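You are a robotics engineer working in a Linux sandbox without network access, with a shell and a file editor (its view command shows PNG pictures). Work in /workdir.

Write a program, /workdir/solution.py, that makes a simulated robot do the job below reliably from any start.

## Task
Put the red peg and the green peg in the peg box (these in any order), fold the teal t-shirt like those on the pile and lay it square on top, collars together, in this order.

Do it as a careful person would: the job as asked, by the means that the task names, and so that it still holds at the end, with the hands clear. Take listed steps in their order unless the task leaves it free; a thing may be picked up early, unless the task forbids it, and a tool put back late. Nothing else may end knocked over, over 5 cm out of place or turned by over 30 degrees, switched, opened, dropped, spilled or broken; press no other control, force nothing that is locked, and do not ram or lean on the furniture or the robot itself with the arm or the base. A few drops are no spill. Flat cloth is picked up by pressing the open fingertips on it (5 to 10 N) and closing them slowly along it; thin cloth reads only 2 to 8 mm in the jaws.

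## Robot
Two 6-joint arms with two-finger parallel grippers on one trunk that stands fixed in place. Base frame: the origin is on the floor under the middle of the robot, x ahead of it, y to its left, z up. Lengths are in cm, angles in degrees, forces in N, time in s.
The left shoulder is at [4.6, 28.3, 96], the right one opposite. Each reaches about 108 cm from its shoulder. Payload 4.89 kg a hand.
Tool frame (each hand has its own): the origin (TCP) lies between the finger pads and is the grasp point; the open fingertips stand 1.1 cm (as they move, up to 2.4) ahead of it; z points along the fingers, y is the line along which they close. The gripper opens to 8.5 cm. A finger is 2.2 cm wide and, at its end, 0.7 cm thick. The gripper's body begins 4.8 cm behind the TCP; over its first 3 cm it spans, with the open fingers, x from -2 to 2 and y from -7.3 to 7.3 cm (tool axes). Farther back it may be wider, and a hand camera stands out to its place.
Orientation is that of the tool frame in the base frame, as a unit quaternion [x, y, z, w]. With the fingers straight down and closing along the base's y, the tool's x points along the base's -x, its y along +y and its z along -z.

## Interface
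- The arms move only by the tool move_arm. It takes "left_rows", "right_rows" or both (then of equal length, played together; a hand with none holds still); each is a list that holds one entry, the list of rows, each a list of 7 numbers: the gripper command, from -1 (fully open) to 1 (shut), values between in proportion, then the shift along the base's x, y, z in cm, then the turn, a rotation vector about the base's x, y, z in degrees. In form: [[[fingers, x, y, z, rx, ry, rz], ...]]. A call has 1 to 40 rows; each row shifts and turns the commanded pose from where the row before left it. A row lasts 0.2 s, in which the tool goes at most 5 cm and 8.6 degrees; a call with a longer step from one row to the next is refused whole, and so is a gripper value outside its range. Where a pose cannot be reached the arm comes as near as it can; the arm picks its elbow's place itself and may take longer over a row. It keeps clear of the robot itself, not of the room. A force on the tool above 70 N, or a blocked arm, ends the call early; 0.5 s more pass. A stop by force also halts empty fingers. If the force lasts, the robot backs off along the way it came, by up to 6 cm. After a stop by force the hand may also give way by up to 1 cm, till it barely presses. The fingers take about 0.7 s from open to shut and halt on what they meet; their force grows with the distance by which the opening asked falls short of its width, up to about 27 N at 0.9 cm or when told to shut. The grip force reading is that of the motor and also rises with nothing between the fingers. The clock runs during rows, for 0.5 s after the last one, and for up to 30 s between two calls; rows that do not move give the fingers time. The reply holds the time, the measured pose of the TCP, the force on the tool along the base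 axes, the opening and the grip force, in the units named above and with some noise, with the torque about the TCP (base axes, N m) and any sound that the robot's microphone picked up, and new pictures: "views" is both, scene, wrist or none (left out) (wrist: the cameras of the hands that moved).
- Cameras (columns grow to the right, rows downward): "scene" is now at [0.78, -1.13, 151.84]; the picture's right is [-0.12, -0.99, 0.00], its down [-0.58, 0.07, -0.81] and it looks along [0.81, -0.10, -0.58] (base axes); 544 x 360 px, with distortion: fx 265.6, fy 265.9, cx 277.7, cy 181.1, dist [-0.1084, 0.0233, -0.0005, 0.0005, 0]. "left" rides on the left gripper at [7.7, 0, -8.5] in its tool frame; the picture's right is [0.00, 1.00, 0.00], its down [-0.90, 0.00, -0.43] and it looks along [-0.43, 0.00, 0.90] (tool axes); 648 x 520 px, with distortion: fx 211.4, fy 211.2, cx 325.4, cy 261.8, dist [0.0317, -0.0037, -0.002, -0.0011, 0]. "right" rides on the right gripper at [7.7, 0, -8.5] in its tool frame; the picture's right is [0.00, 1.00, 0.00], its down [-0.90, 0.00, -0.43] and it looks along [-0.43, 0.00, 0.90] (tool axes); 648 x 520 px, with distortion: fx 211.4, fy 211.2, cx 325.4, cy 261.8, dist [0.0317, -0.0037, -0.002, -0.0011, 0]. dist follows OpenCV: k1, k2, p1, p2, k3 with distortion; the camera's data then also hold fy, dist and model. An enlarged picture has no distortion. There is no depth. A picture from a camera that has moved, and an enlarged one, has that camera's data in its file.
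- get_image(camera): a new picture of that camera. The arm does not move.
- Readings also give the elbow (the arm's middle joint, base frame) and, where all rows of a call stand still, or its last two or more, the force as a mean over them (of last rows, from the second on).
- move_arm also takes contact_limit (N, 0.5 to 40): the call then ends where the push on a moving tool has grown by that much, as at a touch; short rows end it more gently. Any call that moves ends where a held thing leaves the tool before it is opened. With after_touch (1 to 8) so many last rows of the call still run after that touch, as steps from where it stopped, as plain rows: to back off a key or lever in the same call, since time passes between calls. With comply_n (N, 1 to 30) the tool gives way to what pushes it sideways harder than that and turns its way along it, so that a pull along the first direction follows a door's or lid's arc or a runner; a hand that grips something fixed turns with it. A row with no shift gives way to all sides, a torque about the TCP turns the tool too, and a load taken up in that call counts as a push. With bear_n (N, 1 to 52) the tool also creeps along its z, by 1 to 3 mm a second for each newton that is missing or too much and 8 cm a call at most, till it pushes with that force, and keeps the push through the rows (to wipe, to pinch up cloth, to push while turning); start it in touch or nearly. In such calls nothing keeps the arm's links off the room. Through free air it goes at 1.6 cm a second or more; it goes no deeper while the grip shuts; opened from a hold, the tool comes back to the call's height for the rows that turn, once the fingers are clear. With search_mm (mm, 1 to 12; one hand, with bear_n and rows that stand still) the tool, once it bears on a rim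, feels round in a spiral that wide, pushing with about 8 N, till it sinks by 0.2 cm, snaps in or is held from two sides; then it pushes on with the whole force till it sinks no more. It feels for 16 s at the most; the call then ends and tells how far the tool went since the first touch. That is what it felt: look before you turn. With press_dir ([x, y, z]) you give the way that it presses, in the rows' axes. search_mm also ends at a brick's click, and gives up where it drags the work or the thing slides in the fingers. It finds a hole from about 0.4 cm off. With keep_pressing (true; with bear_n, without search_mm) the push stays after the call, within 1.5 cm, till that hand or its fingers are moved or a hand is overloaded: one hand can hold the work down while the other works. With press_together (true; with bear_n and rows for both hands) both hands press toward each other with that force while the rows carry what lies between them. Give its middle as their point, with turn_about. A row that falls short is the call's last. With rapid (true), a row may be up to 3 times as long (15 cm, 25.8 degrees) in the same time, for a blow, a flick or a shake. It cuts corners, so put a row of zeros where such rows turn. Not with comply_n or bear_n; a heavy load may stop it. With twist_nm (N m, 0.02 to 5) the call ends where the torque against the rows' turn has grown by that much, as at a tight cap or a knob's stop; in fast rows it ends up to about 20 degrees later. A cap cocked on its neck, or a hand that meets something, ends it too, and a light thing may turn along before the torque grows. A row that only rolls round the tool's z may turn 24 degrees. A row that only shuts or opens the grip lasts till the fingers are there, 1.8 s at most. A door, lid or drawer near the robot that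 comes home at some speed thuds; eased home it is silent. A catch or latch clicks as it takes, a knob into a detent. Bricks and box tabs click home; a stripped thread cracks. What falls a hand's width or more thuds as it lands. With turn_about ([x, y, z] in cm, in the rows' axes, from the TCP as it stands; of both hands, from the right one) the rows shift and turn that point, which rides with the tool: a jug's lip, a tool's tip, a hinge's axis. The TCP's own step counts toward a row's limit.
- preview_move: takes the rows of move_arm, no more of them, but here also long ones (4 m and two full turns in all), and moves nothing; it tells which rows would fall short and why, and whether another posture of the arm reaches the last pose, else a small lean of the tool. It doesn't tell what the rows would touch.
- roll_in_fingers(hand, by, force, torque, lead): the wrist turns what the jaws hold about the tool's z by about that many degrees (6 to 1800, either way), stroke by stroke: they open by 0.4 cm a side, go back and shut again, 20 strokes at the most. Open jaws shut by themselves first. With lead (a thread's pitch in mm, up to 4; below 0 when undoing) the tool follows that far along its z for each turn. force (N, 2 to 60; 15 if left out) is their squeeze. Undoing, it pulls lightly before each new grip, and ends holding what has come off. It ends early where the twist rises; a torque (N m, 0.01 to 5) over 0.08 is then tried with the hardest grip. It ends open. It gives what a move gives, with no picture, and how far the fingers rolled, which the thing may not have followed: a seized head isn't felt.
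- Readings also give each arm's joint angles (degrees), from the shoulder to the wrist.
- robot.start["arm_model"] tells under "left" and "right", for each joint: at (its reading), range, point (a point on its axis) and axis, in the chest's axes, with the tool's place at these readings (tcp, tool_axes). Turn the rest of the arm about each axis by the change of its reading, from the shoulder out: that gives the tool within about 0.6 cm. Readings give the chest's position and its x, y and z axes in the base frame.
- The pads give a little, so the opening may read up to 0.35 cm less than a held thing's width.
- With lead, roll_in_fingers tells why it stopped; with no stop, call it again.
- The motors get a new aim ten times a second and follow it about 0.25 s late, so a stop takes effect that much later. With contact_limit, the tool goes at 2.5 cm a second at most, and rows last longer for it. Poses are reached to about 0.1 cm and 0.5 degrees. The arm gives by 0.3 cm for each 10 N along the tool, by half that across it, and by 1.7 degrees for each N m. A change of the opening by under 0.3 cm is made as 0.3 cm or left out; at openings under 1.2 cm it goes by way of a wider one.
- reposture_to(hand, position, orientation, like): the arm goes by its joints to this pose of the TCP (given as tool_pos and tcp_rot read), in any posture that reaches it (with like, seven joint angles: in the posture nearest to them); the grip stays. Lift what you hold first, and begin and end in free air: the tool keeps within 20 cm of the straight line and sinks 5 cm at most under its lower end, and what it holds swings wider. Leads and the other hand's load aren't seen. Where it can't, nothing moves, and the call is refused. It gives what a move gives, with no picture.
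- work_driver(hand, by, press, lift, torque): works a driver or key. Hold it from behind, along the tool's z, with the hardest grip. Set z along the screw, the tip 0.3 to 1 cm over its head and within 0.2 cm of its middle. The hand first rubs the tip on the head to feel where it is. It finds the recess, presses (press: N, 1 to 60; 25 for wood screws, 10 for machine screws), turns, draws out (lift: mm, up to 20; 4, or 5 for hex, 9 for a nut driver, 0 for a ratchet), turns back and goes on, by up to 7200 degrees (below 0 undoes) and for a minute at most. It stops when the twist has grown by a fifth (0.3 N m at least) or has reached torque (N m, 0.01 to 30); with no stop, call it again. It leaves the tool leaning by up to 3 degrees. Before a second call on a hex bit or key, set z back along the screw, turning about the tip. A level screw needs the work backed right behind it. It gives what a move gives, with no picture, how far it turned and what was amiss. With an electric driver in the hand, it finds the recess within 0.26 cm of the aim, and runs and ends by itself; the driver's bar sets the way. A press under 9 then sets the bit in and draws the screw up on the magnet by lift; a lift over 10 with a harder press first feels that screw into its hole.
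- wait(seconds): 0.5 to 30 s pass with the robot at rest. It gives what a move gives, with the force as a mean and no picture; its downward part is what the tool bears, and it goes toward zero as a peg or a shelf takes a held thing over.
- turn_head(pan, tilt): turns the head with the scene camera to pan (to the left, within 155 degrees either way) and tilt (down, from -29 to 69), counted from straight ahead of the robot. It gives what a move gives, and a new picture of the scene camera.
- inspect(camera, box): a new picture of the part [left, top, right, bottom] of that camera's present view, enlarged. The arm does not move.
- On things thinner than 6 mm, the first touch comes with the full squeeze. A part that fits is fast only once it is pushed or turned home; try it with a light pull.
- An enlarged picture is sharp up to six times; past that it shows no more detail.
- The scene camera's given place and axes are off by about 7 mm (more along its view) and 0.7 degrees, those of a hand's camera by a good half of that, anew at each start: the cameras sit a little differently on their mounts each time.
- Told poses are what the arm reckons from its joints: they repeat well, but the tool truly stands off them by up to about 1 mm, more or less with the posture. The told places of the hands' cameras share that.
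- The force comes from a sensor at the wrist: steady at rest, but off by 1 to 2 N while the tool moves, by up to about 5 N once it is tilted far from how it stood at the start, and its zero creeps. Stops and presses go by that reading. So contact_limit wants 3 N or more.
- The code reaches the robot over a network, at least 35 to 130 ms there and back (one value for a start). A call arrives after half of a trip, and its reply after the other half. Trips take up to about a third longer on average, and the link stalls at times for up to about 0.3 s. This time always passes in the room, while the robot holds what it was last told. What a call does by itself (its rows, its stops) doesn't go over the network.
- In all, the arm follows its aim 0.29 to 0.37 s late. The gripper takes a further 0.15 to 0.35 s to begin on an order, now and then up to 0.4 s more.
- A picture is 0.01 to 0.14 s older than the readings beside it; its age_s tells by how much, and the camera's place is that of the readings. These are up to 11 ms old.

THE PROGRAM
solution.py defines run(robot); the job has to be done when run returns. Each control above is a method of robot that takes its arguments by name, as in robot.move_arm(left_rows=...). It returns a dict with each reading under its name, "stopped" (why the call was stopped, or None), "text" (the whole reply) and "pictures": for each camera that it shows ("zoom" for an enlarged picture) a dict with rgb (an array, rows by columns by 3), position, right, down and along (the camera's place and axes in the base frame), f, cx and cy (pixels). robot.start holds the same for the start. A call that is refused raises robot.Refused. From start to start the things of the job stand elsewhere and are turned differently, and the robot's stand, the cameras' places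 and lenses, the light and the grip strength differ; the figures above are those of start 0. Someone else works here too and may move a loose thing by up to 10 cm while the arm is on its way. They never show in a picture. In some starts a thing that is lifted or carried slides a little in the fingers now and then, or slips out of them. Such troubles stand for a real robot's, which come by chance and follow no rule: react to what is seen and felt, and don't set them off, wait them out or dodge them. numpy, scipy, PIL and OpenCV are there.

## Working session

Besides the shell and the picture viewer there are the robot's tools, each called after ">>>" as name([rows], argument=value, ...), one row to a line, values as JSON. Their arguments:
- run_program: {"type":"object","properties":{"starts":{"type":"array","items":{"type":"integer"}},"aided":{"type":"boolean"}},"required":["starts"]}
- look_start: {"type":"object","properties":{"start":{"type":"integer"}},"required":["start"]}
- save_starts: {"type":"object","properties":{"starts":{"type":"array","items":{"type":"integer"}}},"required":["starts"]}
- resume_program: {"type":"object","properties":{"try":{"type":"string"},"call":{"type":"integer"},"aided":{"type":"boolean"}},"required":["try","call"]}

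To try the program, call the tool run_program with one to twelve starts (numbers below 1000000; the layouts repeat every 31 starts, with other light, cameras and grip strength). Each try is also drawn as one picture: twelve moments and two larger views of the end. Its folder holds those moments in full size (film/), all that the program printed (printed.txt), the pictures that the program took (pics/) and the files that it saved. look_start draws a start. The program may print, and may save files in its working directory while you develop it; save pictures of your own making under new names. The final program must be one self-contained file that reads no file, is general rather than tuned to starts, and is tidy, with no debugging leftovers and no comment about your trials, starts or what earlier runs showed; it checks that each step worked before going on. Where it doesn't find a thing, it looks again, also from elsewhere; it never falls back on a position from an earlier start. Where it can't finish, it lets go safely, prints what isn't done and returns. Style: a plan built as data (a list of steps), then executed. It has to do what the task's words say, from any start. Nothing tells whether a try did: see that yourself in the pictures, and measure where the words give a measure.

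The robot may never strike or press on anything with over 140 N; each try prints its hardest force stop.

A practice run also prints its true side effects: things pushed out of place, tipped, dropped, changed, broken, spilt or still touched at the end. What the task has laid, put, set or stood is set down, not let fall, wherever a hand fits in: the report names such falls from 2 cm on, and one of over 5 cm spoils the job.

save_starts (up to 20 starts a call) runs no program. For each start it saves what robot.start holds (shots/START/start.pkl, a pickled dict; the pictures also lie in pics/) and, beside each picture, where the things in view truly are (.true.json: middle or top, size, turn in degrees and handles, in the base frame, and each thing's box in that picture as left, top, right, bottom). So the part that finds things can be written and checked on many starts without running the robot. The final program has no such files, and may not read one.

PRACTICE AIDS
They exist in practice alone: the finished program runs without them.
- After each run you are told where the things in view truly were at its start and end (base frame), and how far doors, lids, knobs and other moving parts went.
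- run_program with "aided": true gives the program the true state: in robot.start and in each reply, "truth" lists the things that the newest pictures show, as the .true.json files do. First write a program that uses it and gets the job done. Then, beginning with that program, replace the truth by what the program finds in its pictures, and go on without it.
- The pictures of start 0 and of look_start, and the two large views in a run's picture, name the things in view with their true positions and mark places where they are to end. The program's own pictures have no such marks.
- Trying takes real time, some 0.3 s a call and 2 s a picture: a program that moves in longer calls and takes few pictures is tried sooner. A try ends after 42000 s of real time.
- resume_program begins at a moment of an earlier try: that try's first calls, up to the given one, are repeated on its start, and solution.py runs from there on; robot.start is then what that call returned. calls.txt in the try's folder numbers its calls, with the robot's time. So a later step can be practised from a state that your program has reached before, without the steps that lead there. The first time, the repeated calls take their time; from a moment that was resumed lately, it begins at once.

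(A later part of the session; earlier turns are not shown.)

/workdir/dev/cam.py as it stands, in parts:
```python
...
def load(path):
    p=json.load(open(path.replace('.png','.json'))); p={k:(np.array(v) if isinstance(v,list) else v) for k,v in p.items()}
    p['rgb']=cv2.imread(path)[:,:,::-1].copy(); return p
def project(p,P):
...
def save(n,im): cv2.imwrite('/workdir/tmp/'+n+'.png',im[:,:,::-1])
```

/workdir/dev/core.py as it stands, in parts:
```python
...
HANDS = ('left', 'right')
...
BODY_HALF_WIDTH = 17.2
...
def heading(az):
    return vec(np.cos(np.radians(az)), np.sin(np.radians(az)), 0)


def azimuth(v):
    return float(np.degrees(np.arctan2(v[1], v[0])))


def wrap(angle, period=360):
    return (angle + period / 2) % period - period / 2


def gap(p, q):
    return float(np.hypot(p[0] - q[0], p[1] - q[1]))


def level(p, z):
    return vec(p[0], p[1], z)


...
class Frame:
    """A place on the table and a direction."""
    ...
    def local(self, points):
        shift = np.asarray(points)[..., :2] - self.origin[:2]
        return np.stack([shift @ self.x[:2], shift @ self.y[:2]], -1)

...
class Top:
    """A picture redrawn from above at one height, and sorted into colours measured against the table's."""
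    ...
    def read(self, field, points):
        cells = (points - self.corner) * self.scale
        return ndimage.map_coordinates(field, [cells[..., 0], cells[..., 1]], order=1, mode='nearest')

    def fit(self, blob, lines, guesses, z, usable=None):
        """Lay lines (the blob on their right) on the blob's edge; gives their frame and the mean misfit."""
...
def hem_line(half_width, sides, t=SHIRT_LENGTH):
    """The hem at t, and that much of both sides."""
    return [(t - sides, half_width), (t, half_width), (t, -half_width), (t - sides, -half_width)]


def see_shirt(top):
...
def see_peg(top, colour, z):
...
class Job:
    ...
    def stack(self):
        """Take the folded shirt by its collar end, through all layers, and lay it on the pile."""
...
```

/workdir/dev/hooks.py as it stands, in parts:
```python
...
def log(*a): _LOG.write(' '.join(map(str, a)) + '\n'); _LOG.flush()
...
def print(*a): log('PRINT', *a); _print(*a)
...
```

View /workdir/tmp/a.png

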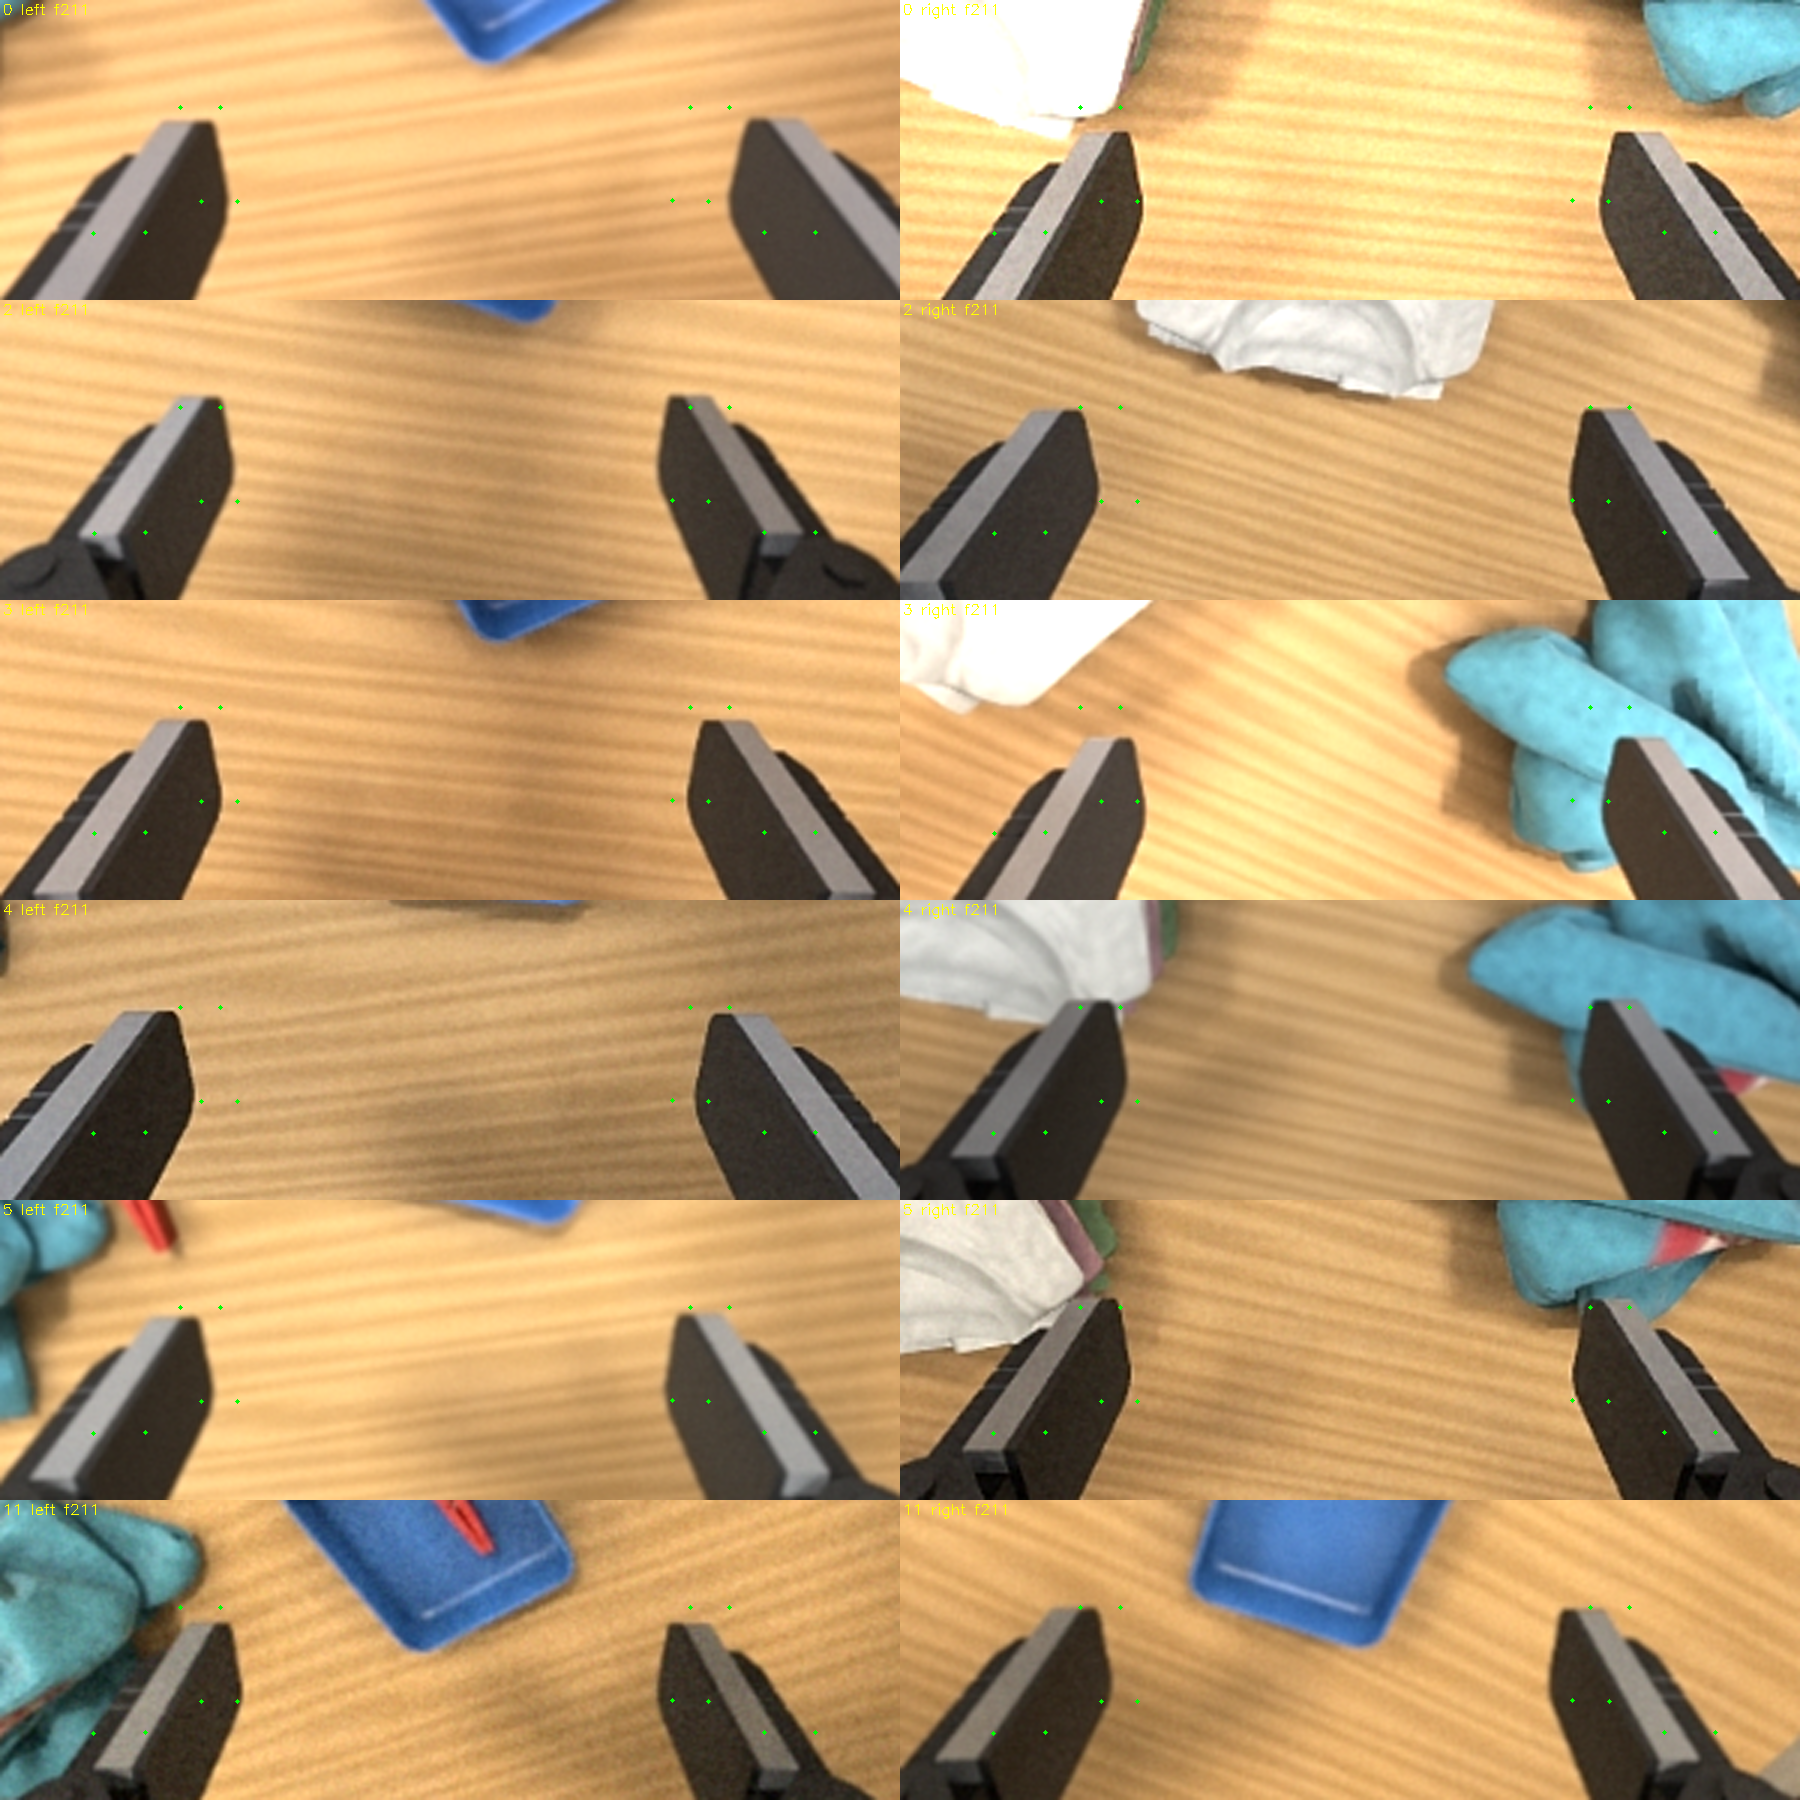

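```bash
cd /workdir/dev; ls ../shots | head -40 | tr '\n' ' '; ls ../shots/0 ../shots/0/pics; cat > cal.py <<'E'
from cam import *
import glob,sys
from scipy import optimize, ndimage
from scipy.spatial.transform import Rotation
def toolframe(p):
    r,d,a=(np.array(p[k]) for k in ('right','down','along'))
    M=np.array([r,d,a]).T@np.array([[0,1,0],[-.9,0,-.43],[-.43,0,.9]])
    u,_,vt=np.linalg.svd(M); M=u@vt
    return M, np.array(p['position'])-M@[7.7,0,-8.5]
OUT=[(1.1,-1.9),(1.1,0.6),(0.7,1.1),(-0.7,1.1),(-1.1,0.6),(-1.1,-1.9)]
def model(OUT,w=0.12):
    P,N=[],[]
    for a,b in zip(np.array(OUT[:-1]),np.array(OUT[1:])):
        L=np.linalg.norm(b-a); n=max(int(round(L/0.2)),1)
        for i in range(n): P.append(a+(b-a)*(i+.5)/n); N.append(np.array([b[1]-a[1],a[0]-b[0]])/L)
    P,N=np.array(P),np.array(N)
    f=lambda Q: np.concatenate([np.insert(Q,1,s*4.265,axis=1) for s in (1,-1)])
    return np.array([f(P+w*N),f(P-w*N)])
def calib(p,M,o,OUT=OUT):
    light=cv2.GaussianBlur(np.log(p['rgb'].max(-1).astype(np.float32)+10),(0,0),0.8)
    Q=model(OUT)
    def cost(sh):
        uv=project(p,(Q-np.asarray(sh)[...,None,None,:])@M.T+o)
        v=ndimage.map_coordinates(light,[uv[...,1],uv[...,0]],order=1)
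        return -np.tanh(2*(v[...,0,:]-v[...,1,:])).mean(-1)
    g=np.arange(-1.2,1.21,.15); G=np.stack(np.meshgrid(g,g,g),-1).reshape(-1,3)
    c=cost(G); s=G[c.argmin()]
    r=optimize.minimize(cost,s,method='Nelder-Mead',options={'xatol':.005,'fatol':1e-4,'initial_simplex':s+np.vstack([np.zeros(3),.1*np.eye(3)])})
    return r.x,-r.fun
if __name__=='__main__':
    res=[];acc=0
    for f in sorted(glob.glob('../shots/*/start.pkl')):
        st=pickle.load(open(f,'rb'))
        for h in ('left','right'):
            p=st['pictures'][h]; M=Rotation.from_quat(st[h+'_tcp_rot']).as_matrix(); o=np.array(st[h+'_tool_pos'])
            sh,sc=calib(p,M,o); res.append((p,M,o,sh,sc))
    S=np.array([r[3] for r in res]); print(len(S),S.mean(0),S.std(0),np.abs(S).max(0),np.sort([r[4] for r in res]).round(2))
    m=S.mean(0); ims=[]
    for sy in (1,-1):
        acc=0
        for p,M,o,sh,sc in res:
            X,Z=np.meshgrid(np.arange(-2.5,2.5,.0125),np.arange(2.5,-3.5,-.0125))
            uv=project(p,(np.stack([X,X*0+sy*4.265,Z],-1)-(sh-m))@M.T+o).astype(np.float32)
            acc=acc+cv2.remap(p['rgb'],uv[...,0],uv[...,1],cv2.INTER_LINEAR).astype(float)
        im=np.clip(acc/len(res)*1.6,0,255).astype(np.uint8)
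        for x in np.arange(-2,2.1,.5):
            for z in np.arange(-3,2.1,.5): cv2.circle(im,(int((x+2.5)*80),int((2.5-z)*80)),1+(x==0 or z==0),(0,255,0),-1)
        ims.append(im)
    save('a',np.hstack(ims))
E
rm -f ../tmp/a.png; time python3 cal.py
```

```text
0 1 10 11 12 128 13 14 15 159 16 17 18 19 2 20 21 22 23 24 25 26 27 28 29 3 30 35 4 5 6 66 7 8 9 97 ../shots/0:
pics
start.pkl

../shots/0/pics:
000_left.json
000_left.png
000_left.true.json
000_right.json
000_right.png
000_right.true.json
000_scene.json
000_scene.png
000_scene.true.json
72 [-0.22056428  0.04556078  0.07920582] [0.33310319 0.26458563 0.48323287] [1.06953216 0.68220983 1.27464369] [0.59 0.66 0.68 0.75 0.76 0.76 0.76 0.76 0.76 0.77 0.77 0.78 0.78 0.78
 0.78 0.79 0.79 0.79 0.8  0.8  0.8  0.8  0.8  0.8  0.8  0.8  0.81 0.81
 0.81 0.81 0.81 0.81 0.81 0.82 0.82 0.82 0.82 0.82 0.82 0.82 0.82 0.82
 0.82 0.82 0.83 0.83 0.83 0.83 0.83 0.83 0.83 0.83 0.84 0.84 0.84 0.84
 0.84 0.84 0.84 0.84 0.85 0.85 0.85 0.85 0.86 0.86 0.86 0.86 0.86 0.88
 0.89 0.91]
real	0m16.757s
user	0m12.570s
sys	0m1.906s
```

View /workdir/tmp/a.png

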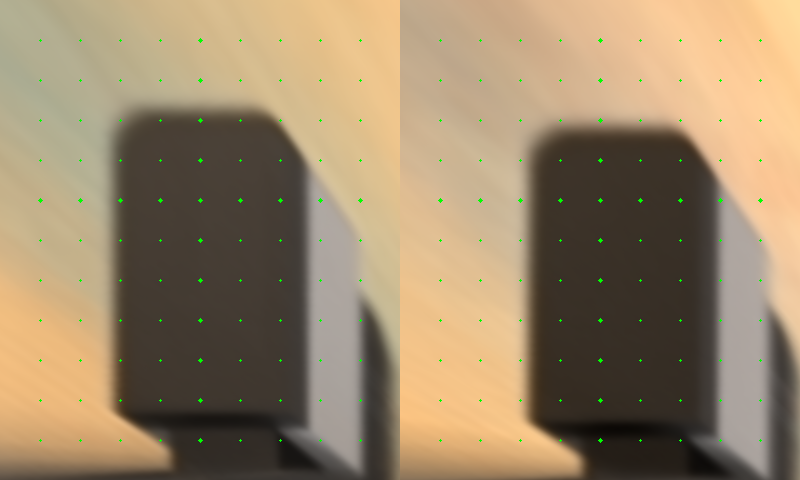

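```bash
cd /workdir/dev; cat > cal2.py <<'E'
import cal, glob, pickle, os, re, numpy as np
from core import *
cal_out=[(1.35,-2.4),(1.35,0.5),(0.9,1.08),(-0.85,1.08),(-1.05,0.8),(-1.05,-2.4)]
E0=[];E1=[];H0=[];H1=[];SH=[]
for d in sorted(glob.glob('../runs/01[345]_start*')):
    log=open(d+'/log.txt').read(); mount={}
    pics=[(l.split()[2],l.split()[3]) for l in log.split('\n') if ' PIC ' in l and l.split()[3] in HANDS]
    for n,h in pics:
        if not re.search('find|fit_shirt|see_hem|survey',n): continue
        p=pickle.load(open(f'{d}/{n}.pkl','rb')); M,o=cal.toolframe(p)
        if len(mount.setdefault(h,[]))<3: mount[h].append(cal.calib(p,M,o,cal_out))
        sh=mount[h][0][0]; q=dict(p,position=p['position']+M@sh)
        if 'find' in n:
            for t in p['truth'] or []:
                c={'red peg':'red','green peg':'green'}.get(t['name'])
                if c and t['centre'][2]<75.0 and np.hypot(*(np.array(t['centre'][:2])-o[:2]))<12:
                    r=[see_peg(Top(x,t['centre'],74.8,12,8),c,74) for x in (p,q)]
                    if all(r): E0.append(M.T@(r[0].origin-level(t['centre'],74))); E1.append(M.T@(r[1].origin-level(t['centre'],74)))
        if 'fit_shirt' in n or 'see_hem' in n:
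            t=[t for t in p['truth'] or [] if 'teal' in t['name']]
            if t:
                a,b=np.array(t[0]['own_corners'][:2])
                if 33<gap(a,b)<36 and max(a[2],b[2])<75.2 and min(a[2],b[2])>73.9:
                    mid=(a+b)/2; az=azimuth(b-a)+90
                    if heading(az)[:2]@(mid[:2]-np.array(t[0]['centre'][:2]))<0: az+=180
                    out=[]
                    for x in (p,q):
                        top=Top(x,mid,74.5,40); blob=see_shirt(top)
                        f,m=top.fit(blob,[hem_line(BODY_HALF_WIDTH,14,0)],[Frame(mid,az)],74); out.append([*Frame(mid,az).local(f.origin),wrap(f.az-az)])
                    print(d[-11:],n,h,np.round(out,1).tolist()); H0.append(out[0]); H1.append(out[1])
    for h,v in mount.items(): SH.append(v[0][0]); print(d[-11:],h,[(x.round(2).tolist(),round(s,2)) for x,s in v]) if np.ptp([x for x,s in v],axis=0).max()>.1 else None
for n,E in (('peg0',E0),('peg1',E1),('hem0',H0),('hem1',H1),('shift',SH)): E=np.array(E); print(n,len(E),E.mean(0).round(2),E.std(0).round(2),np.abs(E).max(0).round(2))
E
cat p1_base.py p2_vision.py p3_job.py > core.py; time python3 cal2.py
```

```text
/013_start0 087_fit_shirt left [[1.0, -0.9, -0.2], [0.1, 0.0, -0.1]]
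013_start11 075_fit_shirt right [[0.3, 0.5, -0.4], [0.3, 0.0, -0.4]]
/013_start4 left [([-0.88, 0.18, 1.15], np.float64(0.94)), ([-0.88, 0.18, 1.15], np.float64(0.94)), ([-0.82, 0.19, 1.05], np.float64(0.94))]
/013_start9 074_fit_shirt left [[-0.1, 0.5, -0.2], [0.4, 0.3, -0.3]]
/014_start4 left [([-0.88, 0.18, 1.15], np.float64(0.94)), ([-0.88, 0.18, 1.15], np.float64(0.94)), ([-0.82, 0.18, 1.05], np.float64(0.93))]
015_start11 096_fit_shirt right [[-0.6, -0.8, -0.5], [-0.5, -0.3, -0.5]]
015_start11 left [([0.57, 0.12, -0.59], np.float64(0.84)), ([0.58, 0.12, -0.59], np.float64(0.81)), ([0.69, 0.12, -0.81], np.float64(0.79))]
/015_start3 094_fit_shirt left [[-0.3, -0.5, 0.5], [-0.3, -0.5, 0.4]]
/015_start4 069_see_hem right [[0.8, 0.1, 0.1], [0.4, -0.2, -0.0]]
/015_start4 073_see_hem right [[0.8, 0.1, 0.1], [0.4, -0.2, -0.1]]
/015_start4 left [([-0.88, 0.18, 1.15], np.float64(0.94)), ([-0.88, 0.18, 1.15], np.float64(0.94)), ([-0.83, 0.18, 1.05], np.float64(0.93))]
/015_start5 102_see_hem right [[0.8, 0.2, -0.3], [0.5, 0.3, -0.3]]
peg0 56 [-0.05 -0.08  0.  ] [0.23 0.32 0.  ] [0.52 0.67 0.  ]
peg1 56 [-0.21 -0.    0.  ] [0.11 0.09 0.  ] [0.39 0.21 0.  ]
hem0 8 [ 0.34 -0.11 -0.11] [0.55 0.51 0.3 ] [0.96 0.87 0.49]
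hem1 8 [ 0.17 -0.06 -0.15] [0.34 0.27 0.27] [0.53 0.54 0.47]
shift 36 [-0.21  0.08  0.23] [0.39 0.26 0.58] [0.88 0.48 1.21]
real	0m26.930s
user	0m19.236s
sys	0m3.461s
```

```bash
cd /workdir/dev; python3 - <<'E'
import cal,glob,pickle,numpy as np
from scipy.spatial.transform import Rotation
o=[(1.35,-2.4),(1.35,0.5),(0.9,1.08),(-0.85,1.08),(-1.05,0.8),(-1.05,-2.4)]
S=[]
for f in sorted(glob.glob('../shots/*/start.pkl')):
    st=pickle.load(open(f,'rb'))
    for h in ('left','right'):
        p=st['pictures'][h]; M=Rotation.from_quat(st[h+'_tcp_rot']).as_matrix(); t=np.array(st[h+'_tool_pos'])
        sh,sc=cal.calib(p,M,t,o); S.append([*sh,sc])
S=np.array(S); print(S.mean(0),S.std(0),np.sort(S[:,3])[:8]); print(np.corrcoef(S.T).round(2))
print(M.T@(p['position']-t), M.T@p['along'], M.T@p['down'])
E
grep -h -A1 'see_hem' ../runs/01[45]_start*/log.txt | grep fit | awk '{print $2}' | tr '\n' ' '; grep -h -B1 -A0 'spread n\|STEP turn it\|PRINT spread' ../runs/01[45]_start*/log.txt | grep fit | tr -d '\n'; cat mock.py mockall.sh
```

```text
[-0.05362826  0.05314359  0.08506209  0.86321238] [0.34475426 0.26527691 0.51637917 0.04193057] [0.70965046 0.75765234 0.78623205 0.79209435 0.79235238 0.80412728
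 0.80853611 0.81508136]
[[ 1.   -0.   -0.57 -0.23]
 [-0.    1.    0.05  0.08]
 [-0.57  0.05  1.    0.38]
 [-0.23  0.08  0.38  1.  ]]
[ 7.64 -0.02 -8.45] [-4.288e-01 -2.000e-04  9.034e-01] [-9.034e-01  5.000e-04 -4.288e-01]
(F([78.2,-4.9],-169),0.29) (F([77.7,-5.4],-169),0.37) (F([76.0,-6.5],-168),0.84) (F([69.6,-9.5],-175),0.18) (F([69.6,-9.5],-175),0.19) (F([61.8,9.1],-176),0.33) (F([62.6,9.3],-176),0.18) (F([68.6,-29.0],178),0.75) (F([71.4,1.2],-172),0.31) (F([71.1,0.9],-172),0.31) (F([61.3,-10.0],-177),0.25) (F([61.3,-10.0],-177),0.25) (F([79.3,-7.3],-175),0.71) (F([66.9,-0.9],178),0.25) (F([88.1,19.0],139),0.38) (F([80.3,9.2],145),0.67)    fit (F([74.4,-2.3],-172),0.38)   fit (F([71.8,-10.6],-173),0.22)   fit (F([62.6,9.3],-176),0.18)   fit (F([68.7,2.2],-174),0.31)   fit (F([65.0,-11.9],-172),0.22)   fit (F([78.5,-6.8],-177),0.72)   fit (F([75.9,-4.0],178),0.67)   fit (F([78.2,-4.9],-169),0.29)   fit (F([69.6,-9.5],-175),0.18)   fit (F([65.0,-2.4],-5),0.44)   fit (F([61.8,9.1],-176),0.33)   fit (F([71.4,1.2],-172),0.31)   fit (F([64.2,9.5],-4),0.35)   fit (F([61.3,-10.0],-177),0.25)   fit (F([66.9,-0.9],178),0.25)   fit (F([88.1,19.0],139),0.38)   fit (F([80.3,9.2],145),0.67)import sys,os,pickle,json,io,contextlib,numpy as np,cv2
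from scipy.spatial.transform import Rotation as Rot
from lay import layout
import core as C
from core import vec,Frame,Rect,UP,heading,gap,wrap
COL=dict(table=(165,125,80),floor=(150,138,115),teal=(80,130,135),blue=(42,70,108),red=(130,42,30),green=(60,105,55),white=(175,170,150))
HALF=[(2,0),(0,6),(4.6,14.4),(11,26.2),(21.1,20.6),(19.2,17),(46.4,17)]
def sym(h): return h+[(t,-s) for t,s in h[::-1]]
class Refused(Exception): pass
class M:
    Refused=Refused
    def __init__(s,n):
        s.start=pickle.load(open(f'/workdir/shots/{n}/start.pkl','rb')); s.st={k:v for k,v in s.start.items() if k!='pictures'}; s.st['text']=''
        th,o,eu,ev,a=layout(n); s.T=Frame((*o,74),a); s.T=s.T.moved(.5); rng=np.random.default_rng(n); s.rng=rng
        F=lambda t,d=0:Frame((*t['centre'][:2],74),t['yaw']+d)
        s.o=dict(red=F(th['red peg']),green=F(th['green peg']),box=F(th['peg box']),pile=F(th['folded t-shirt'],90) if 'folded t-shirt' in th else s.T.moved(rng.uniform(19,32),rng.uniform(-42,-36),rng.uniform(-24,24)))
        s.home={k:s.o[k] for k in ('box','pile')}
        s.shirt=[s.T.at(24+a,b,.5) for a,b in ((0,14.6),(6,8),(11.4,3.4),(7,-6),(.6,-13.4),(-6,-8),(-12.4,-3.4),(-7,7))]; s.print=None; s.held={}; s.w={h:8.5 for h in C.HANDS}; s.worst={}; s.folds=0; s.pan=0; s.onpile=None; s.calls=0
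    def tip(s,h): R=Rot.from_quat(s.st[h+'_tcp_rot']); return vec(*s.st[h+'_tool_pos'])+C.tip_lead(s.w[h])*R.apply(UP),R
    def hf(s,h): p,R=s.tip(h); return Frame((*p[:2],74),C.azimuth(R.as_matrix()[:,1]))
    def draw(s): s.shirt=[s.S.at(t,x,.5) for t,x in sym(s.form)]
    def stack(s):
        f=sys._getframe(2); d={}
        while f: d.setdefault(f.f_code.co_name,f.f_locals); f=f.f_back
        return d
    def move_arm(s,rapid=False,contact_limit=None,**kw):
        st=s.stack(); hs=[h for h in C.HANDS if h+'_rows' in kw]; n=len(kw[hs[0]+'_rows'][0]); assert 1<=n<=40; s.st['stopped']=None; s.calls+=1
        nm=[k for k in st if k not in ('move','travel','call','f','view','pinch','press')][0]+('~' if 'travel' in st else '')
        job=st['move']['self'] and [v['self'] for v in st.values() if type(v.get('self')).__name__=='Job'][0]
        for i in range(n):
            for h in hs:
                r=kw[h+'_rows'][0][i]; assert np.linalg.norm(r[1:4])<=(15 if rapid else 5) and np.linalg.norm(r[4:])<=(25.8 if rapid else 8.6) and -1<=r[0]<=1,r
                s.st[h+'_tool_pos']=(vec(*s.st[h+'_tool_pos'])+r[1:4]).tolist(); s.st[h+'_tcp_rot']=(Rot.from_rotvec(r[4:],degrees=True)*Rot.from_quat(s.st[h+'_tcp_rot'])).as_quat()
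                w0=s.w[h]; s.w[h]=w=(1-r[0])*4.25; p,R=s.tip(h); m=C.slack(h,p,R)
                if m<-0.15: s.worst[nm+':'+h[0]]=min(s.worst.get(nm+':'+h[0],9),round(m,1))
                cam=p-2.4*R.apply(UP)+R.apply(vec(7.7,0,-8.5))
                if cam[2]<74+3.9 and s.T.local(cam)[0]>-2: s.worst[nm+':cam']=round(cam[2]-74,1)
                onp=(np.abs(s.o['pile'].local(p))<(12,10.7)).all(); floor=80.2 if onp else 74
                def grab(*ks): s.held[h]=[(k,s.hf(h).local(s.o[k].origin),s.o[k].az-s.hf(h).az) for k in ks]
                s.st[h+'_opening']=max(w,s.st[h+'_opening'] if h in s.held and w<.01 else 0)
                if w<.01<=w0:
                    k=[k for k in ('red','green') if gap(s.o[k].origin,p)<1.5 and p[2]<75.3]
                    if k: grab(k[0]); s.st[h+'_opening']=1.4
                    elif 'move_box' in st: grab('box',*[k for k in ('red','green') if gap(s.o[k].origin,s.o['box'].origin)<5]); s.st[h+'_opening']=.3
                    elif 'pinch' in st: grab(); s.st[h+'_opening']=.25
                if w0<.01<=w and h in s.held:
                    del s.held[h]; L=job.lane
                    PK=sym([(-12,10.4),(12,10.4)])
                    if h=='right' and 'spread' in st:
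                        S=L.moved(51,-3,180+s.rng.uniform(-8,8)); s.shirt=[S.at(t,x,.5) for t,x in sym([(12,0),(12,25),(22.1,20.6),(21.2,17.2),(48.7,17.2)])]; s.print=S.moved(21.7)
                    if h=='right' and 'turn_over' in st:
                        s.print=None; s.S=L.moved(L.local(p)[0]+1-48.7,.5,1); s.form=[(1.1,0),(0,5.5),(4.1,14.4),(9,22),(21.5,17.5),(48.7,17.2)]; s.draw(); s.folds=0
                    if 'fold_in' in st:
                        s.folds+=1
                        if s.folds==2: s.form=[(1.1,0),(0,5.5),(4.1,14.4),(9,22),(21.5,17.5),(25,16),(44,10.2),(48.7,10.2)]; s.draw()
                        if s.folds==4: s.form=[(1.1,0),(0,5.5),(2.2,10.2),(48.7,10.2)]; s.draw()
                    if h=='right' and 'fold_half' in st: s.shirt=[s.S.at(t+17,x,1) for t,x in PK]
                    if h=='right' and 'stack' in st: s.onpile=PK
                if 'slide_on' in st and 'press' not in st and 'travel' not in st and h=='left': s.S=Frame(s.S.origin+vec(r[1],r[2],0),s.S.az); s.draw()
                if 'press' in st and 'travel' not in st: s.st[h+'_wrist_force']=[0,0,7.]
                else: s.st[h+'_wrist_force']=[0,0,0.]
                th=np.radians(C.slant(R)); w1=p[2]+26.6*np.cos(th)-10*np.sin(th)-5.7
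                if w1<81.2: s.worst[nm+':wrist']=min(s.worst.get(nm+':wrist',99),round(w1-74,1))
                if 'fold_half' in st and h in s.held and p[2]>90: s.shirt=[s.S.at(t,x,.5) for t,x in sym([(5,0),(5,10.4),(29,10.4)])]
                if 'stack' in st and h in s.held and p[2]>88: s.shirt=[s.S.at(t,x,.5) for t,x in sym([(12,0),(12,10.4),(16,10.4)])]
                if 'spread' in st and len(s.held)==1 and h in s.held and p[2]>105: L=job.lane; s.shirt=[L.at(15+a,b+(4 if p[1]-L.origin[1]>15 else 0),.5) for a,b in ((0,-11),(4,-4),(7,12),(-7,12),(-4,-5))]
                if cam[2]<80.2+2.6 and (np.abs(s.o['pile'].local(cam))<(14.5,13.2)).all(): s.worst[nm+':campile']=round(cam[2]-80.2,1)
                if 'slide_pile' in st and onp and p[2]-C.corner_drop(R)<79.9 and h not in s.held: grab('pile')
                if 'slide_pile' in st or 'track_pile' in st:
                    if p[2]>81 and h in s.held: del s.held[h]
                for k,l,a in s.held.get(h,[]): s.o[k]=s.hf(h).moved(l[0],l[1],a)
                if contact_limit and p[2]-C.corner_drop(R)<floor: s.st[h+'_tool_pos'][2]+=floor-p[2]+C.corner_drop(R); s.st['stopped']='touch'
            if s.st['stopped']: break
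        if 'restore_pile' in st and 'travel' not in st: e=st['restore_pile']['self'].pile; s.o['pile']=Frame(e.origin,e.az).moved(*s.rng.normal(0,.4,2),s.rng.normal(0,1.5))
        s.st['clock']+=n*.2+.7
        return dict(s.st)
    def turn_head(s,pan,tilt): s.pan=pan; return s.get_image('scene')
    def inspect(s,camera,box): return s.get_image(camera)
    def get_image(s,camera):
        if camera=='scene': al=heading(s.pan)*.766-UP*.643; rt=heading(s.pan-90); p=dict(position=vec(1,0,151.8),right=rt,down=np.cross(al,rt),along=al,f=266,cx=272,cy=180); W,H=544,360
        else:
            R=Rot.from_quat(s.st[camera+'_tcp_rot']); p=dict(position=vec(*s.st[camera+'_tool_pos'])+R.apply(vec(7.7,0,-8.5)),right=R.apply(vec(0,1,0)),down=R.apply(vec(-.903,0,-.43)),along=R.apply(vec(-.43,0,.903)),f=211,cx=324,cy=260); W,H=648,520
        X,Y=np.meshgrid((np.arange(W)-p['cx'])/p['f'],(np.arange(H)-p['cy'])/p['f']); D=p['along']+X[...,None]*p['right']+Y[...,None]*p['down']; im=np.zeros((H,W,3),np.uint8); im[:]=COL['floor']
        def draw(P,c):
            P=np.array(P); k=(P[0,2]-p['position'][2])/np.minimum(D[...,2],-1e-3); Q=p['position'][:2]+k[...,None]*D[...,:2]; lo=P[:,:2].min(0)-1; sz=((P[:,:2].max(0)+1-lo)*8).astype(int)
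            m=np.zeros(sz[::-1],np.uint8); cv2.fillPoly(m,[((P[:,:2]-lo)*8).round().astype(np.int32)],1); im[cv2.remap(m,((Q-lo)*8).astype(np.float32),None,cv2.INTER_NEAREST)>0]=COL[c]
        rc=lambda f,a,b,h:[f.at(x*a/2,y*b/2,h) for x,y in ((1,1),(-1,1),(-1,-1),(1,-1))]
        draw(rc(s.T.moved(40),80,130,0),'table'); draw(rc(s.o['box'],11,13,3.5),'blue')
        for k in ('red','green'): draw(rc(s.o[k],7.2,1.6,.8),k)
        if not s.onpile: draw(s.shirt,'teal')
        if s.print: draw(rc(s.print,8,8,.5),'red')
        draw(rc(s.o['pile'],23,21.3,5.2),'white'); draw(rc(s.o['pile'].moved(-7.5),7,7,5.2),'red')
        if s.onpile: draw([s.o['pile'].at(a,b,7.2) for a,b in s.onpile],'teal')
        if camera!='scene':
            for sg in (1,-1):
                x=22*s.w[camera]/2; cv2.fillPoly(im,[np.array([(324+sg*a,b) for a,b in ((x-10,300),(x+12,300),(x+240,520),(0,520),(0,420),(x-20,400))],np.int32)],(22,22,22))
        p['rgb']=im; s.st['clock']+=.2; return dict(pictures={camera:p},text='',stopped=None)
if __name__=='__main__':
    D='/workdir/tmp/'+os.environ.get('MD','mock'); os.makedirs(D,exist_ok=True); os.chdir(D)
    for n in sys.argv[1:]:
        os.system('rm -f *.pkl *.st'); g={'__name__':'sol'}; exec(compile(open('/workdir/solution.py').read(),'/workdir/solution.py','exec'),g); m=M(int(n)); out=io.StringIO()
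        with contextlib.redirect_stdout(out): g['run'](m)
        lane=[l.strip() for l in open('log.txt') if 'lane' in l and 'F(' in l] if os.path.exists('log.txt') else ''
        print(n,'t%d c%d'%(m.st['clock'],m.calls),lane and lane[0][5:30],out.getvalue().replace('\n','|')[:130],{k:float(v) for k,v in m.worst.items()},[round(gap(m.o[k].origin,m.home[k].origin),1) for k in m.home],flush=True)
#!/bin/bash
cd /workdir/dev; L=${@:-$(seq 0 30)}; A=(); B=(); i=0; for n in $L; do if ((i++%2)); then A+=($n); else B+=($n); fi; done
(MD=mock OMP_NUM_THREADS=1 python3 mock.py ${A[@]} > ../tmp/m1.txt 2>&1 &  MD=mock2 OMP_NUM_THREADS=1 python3 mock.py ${B[@]} > ../tmp/m2.txt 2>&1; wait); cat ../tmp/m1.txt ../tmp/m2.txt | sort -n | cut -c1-260
```

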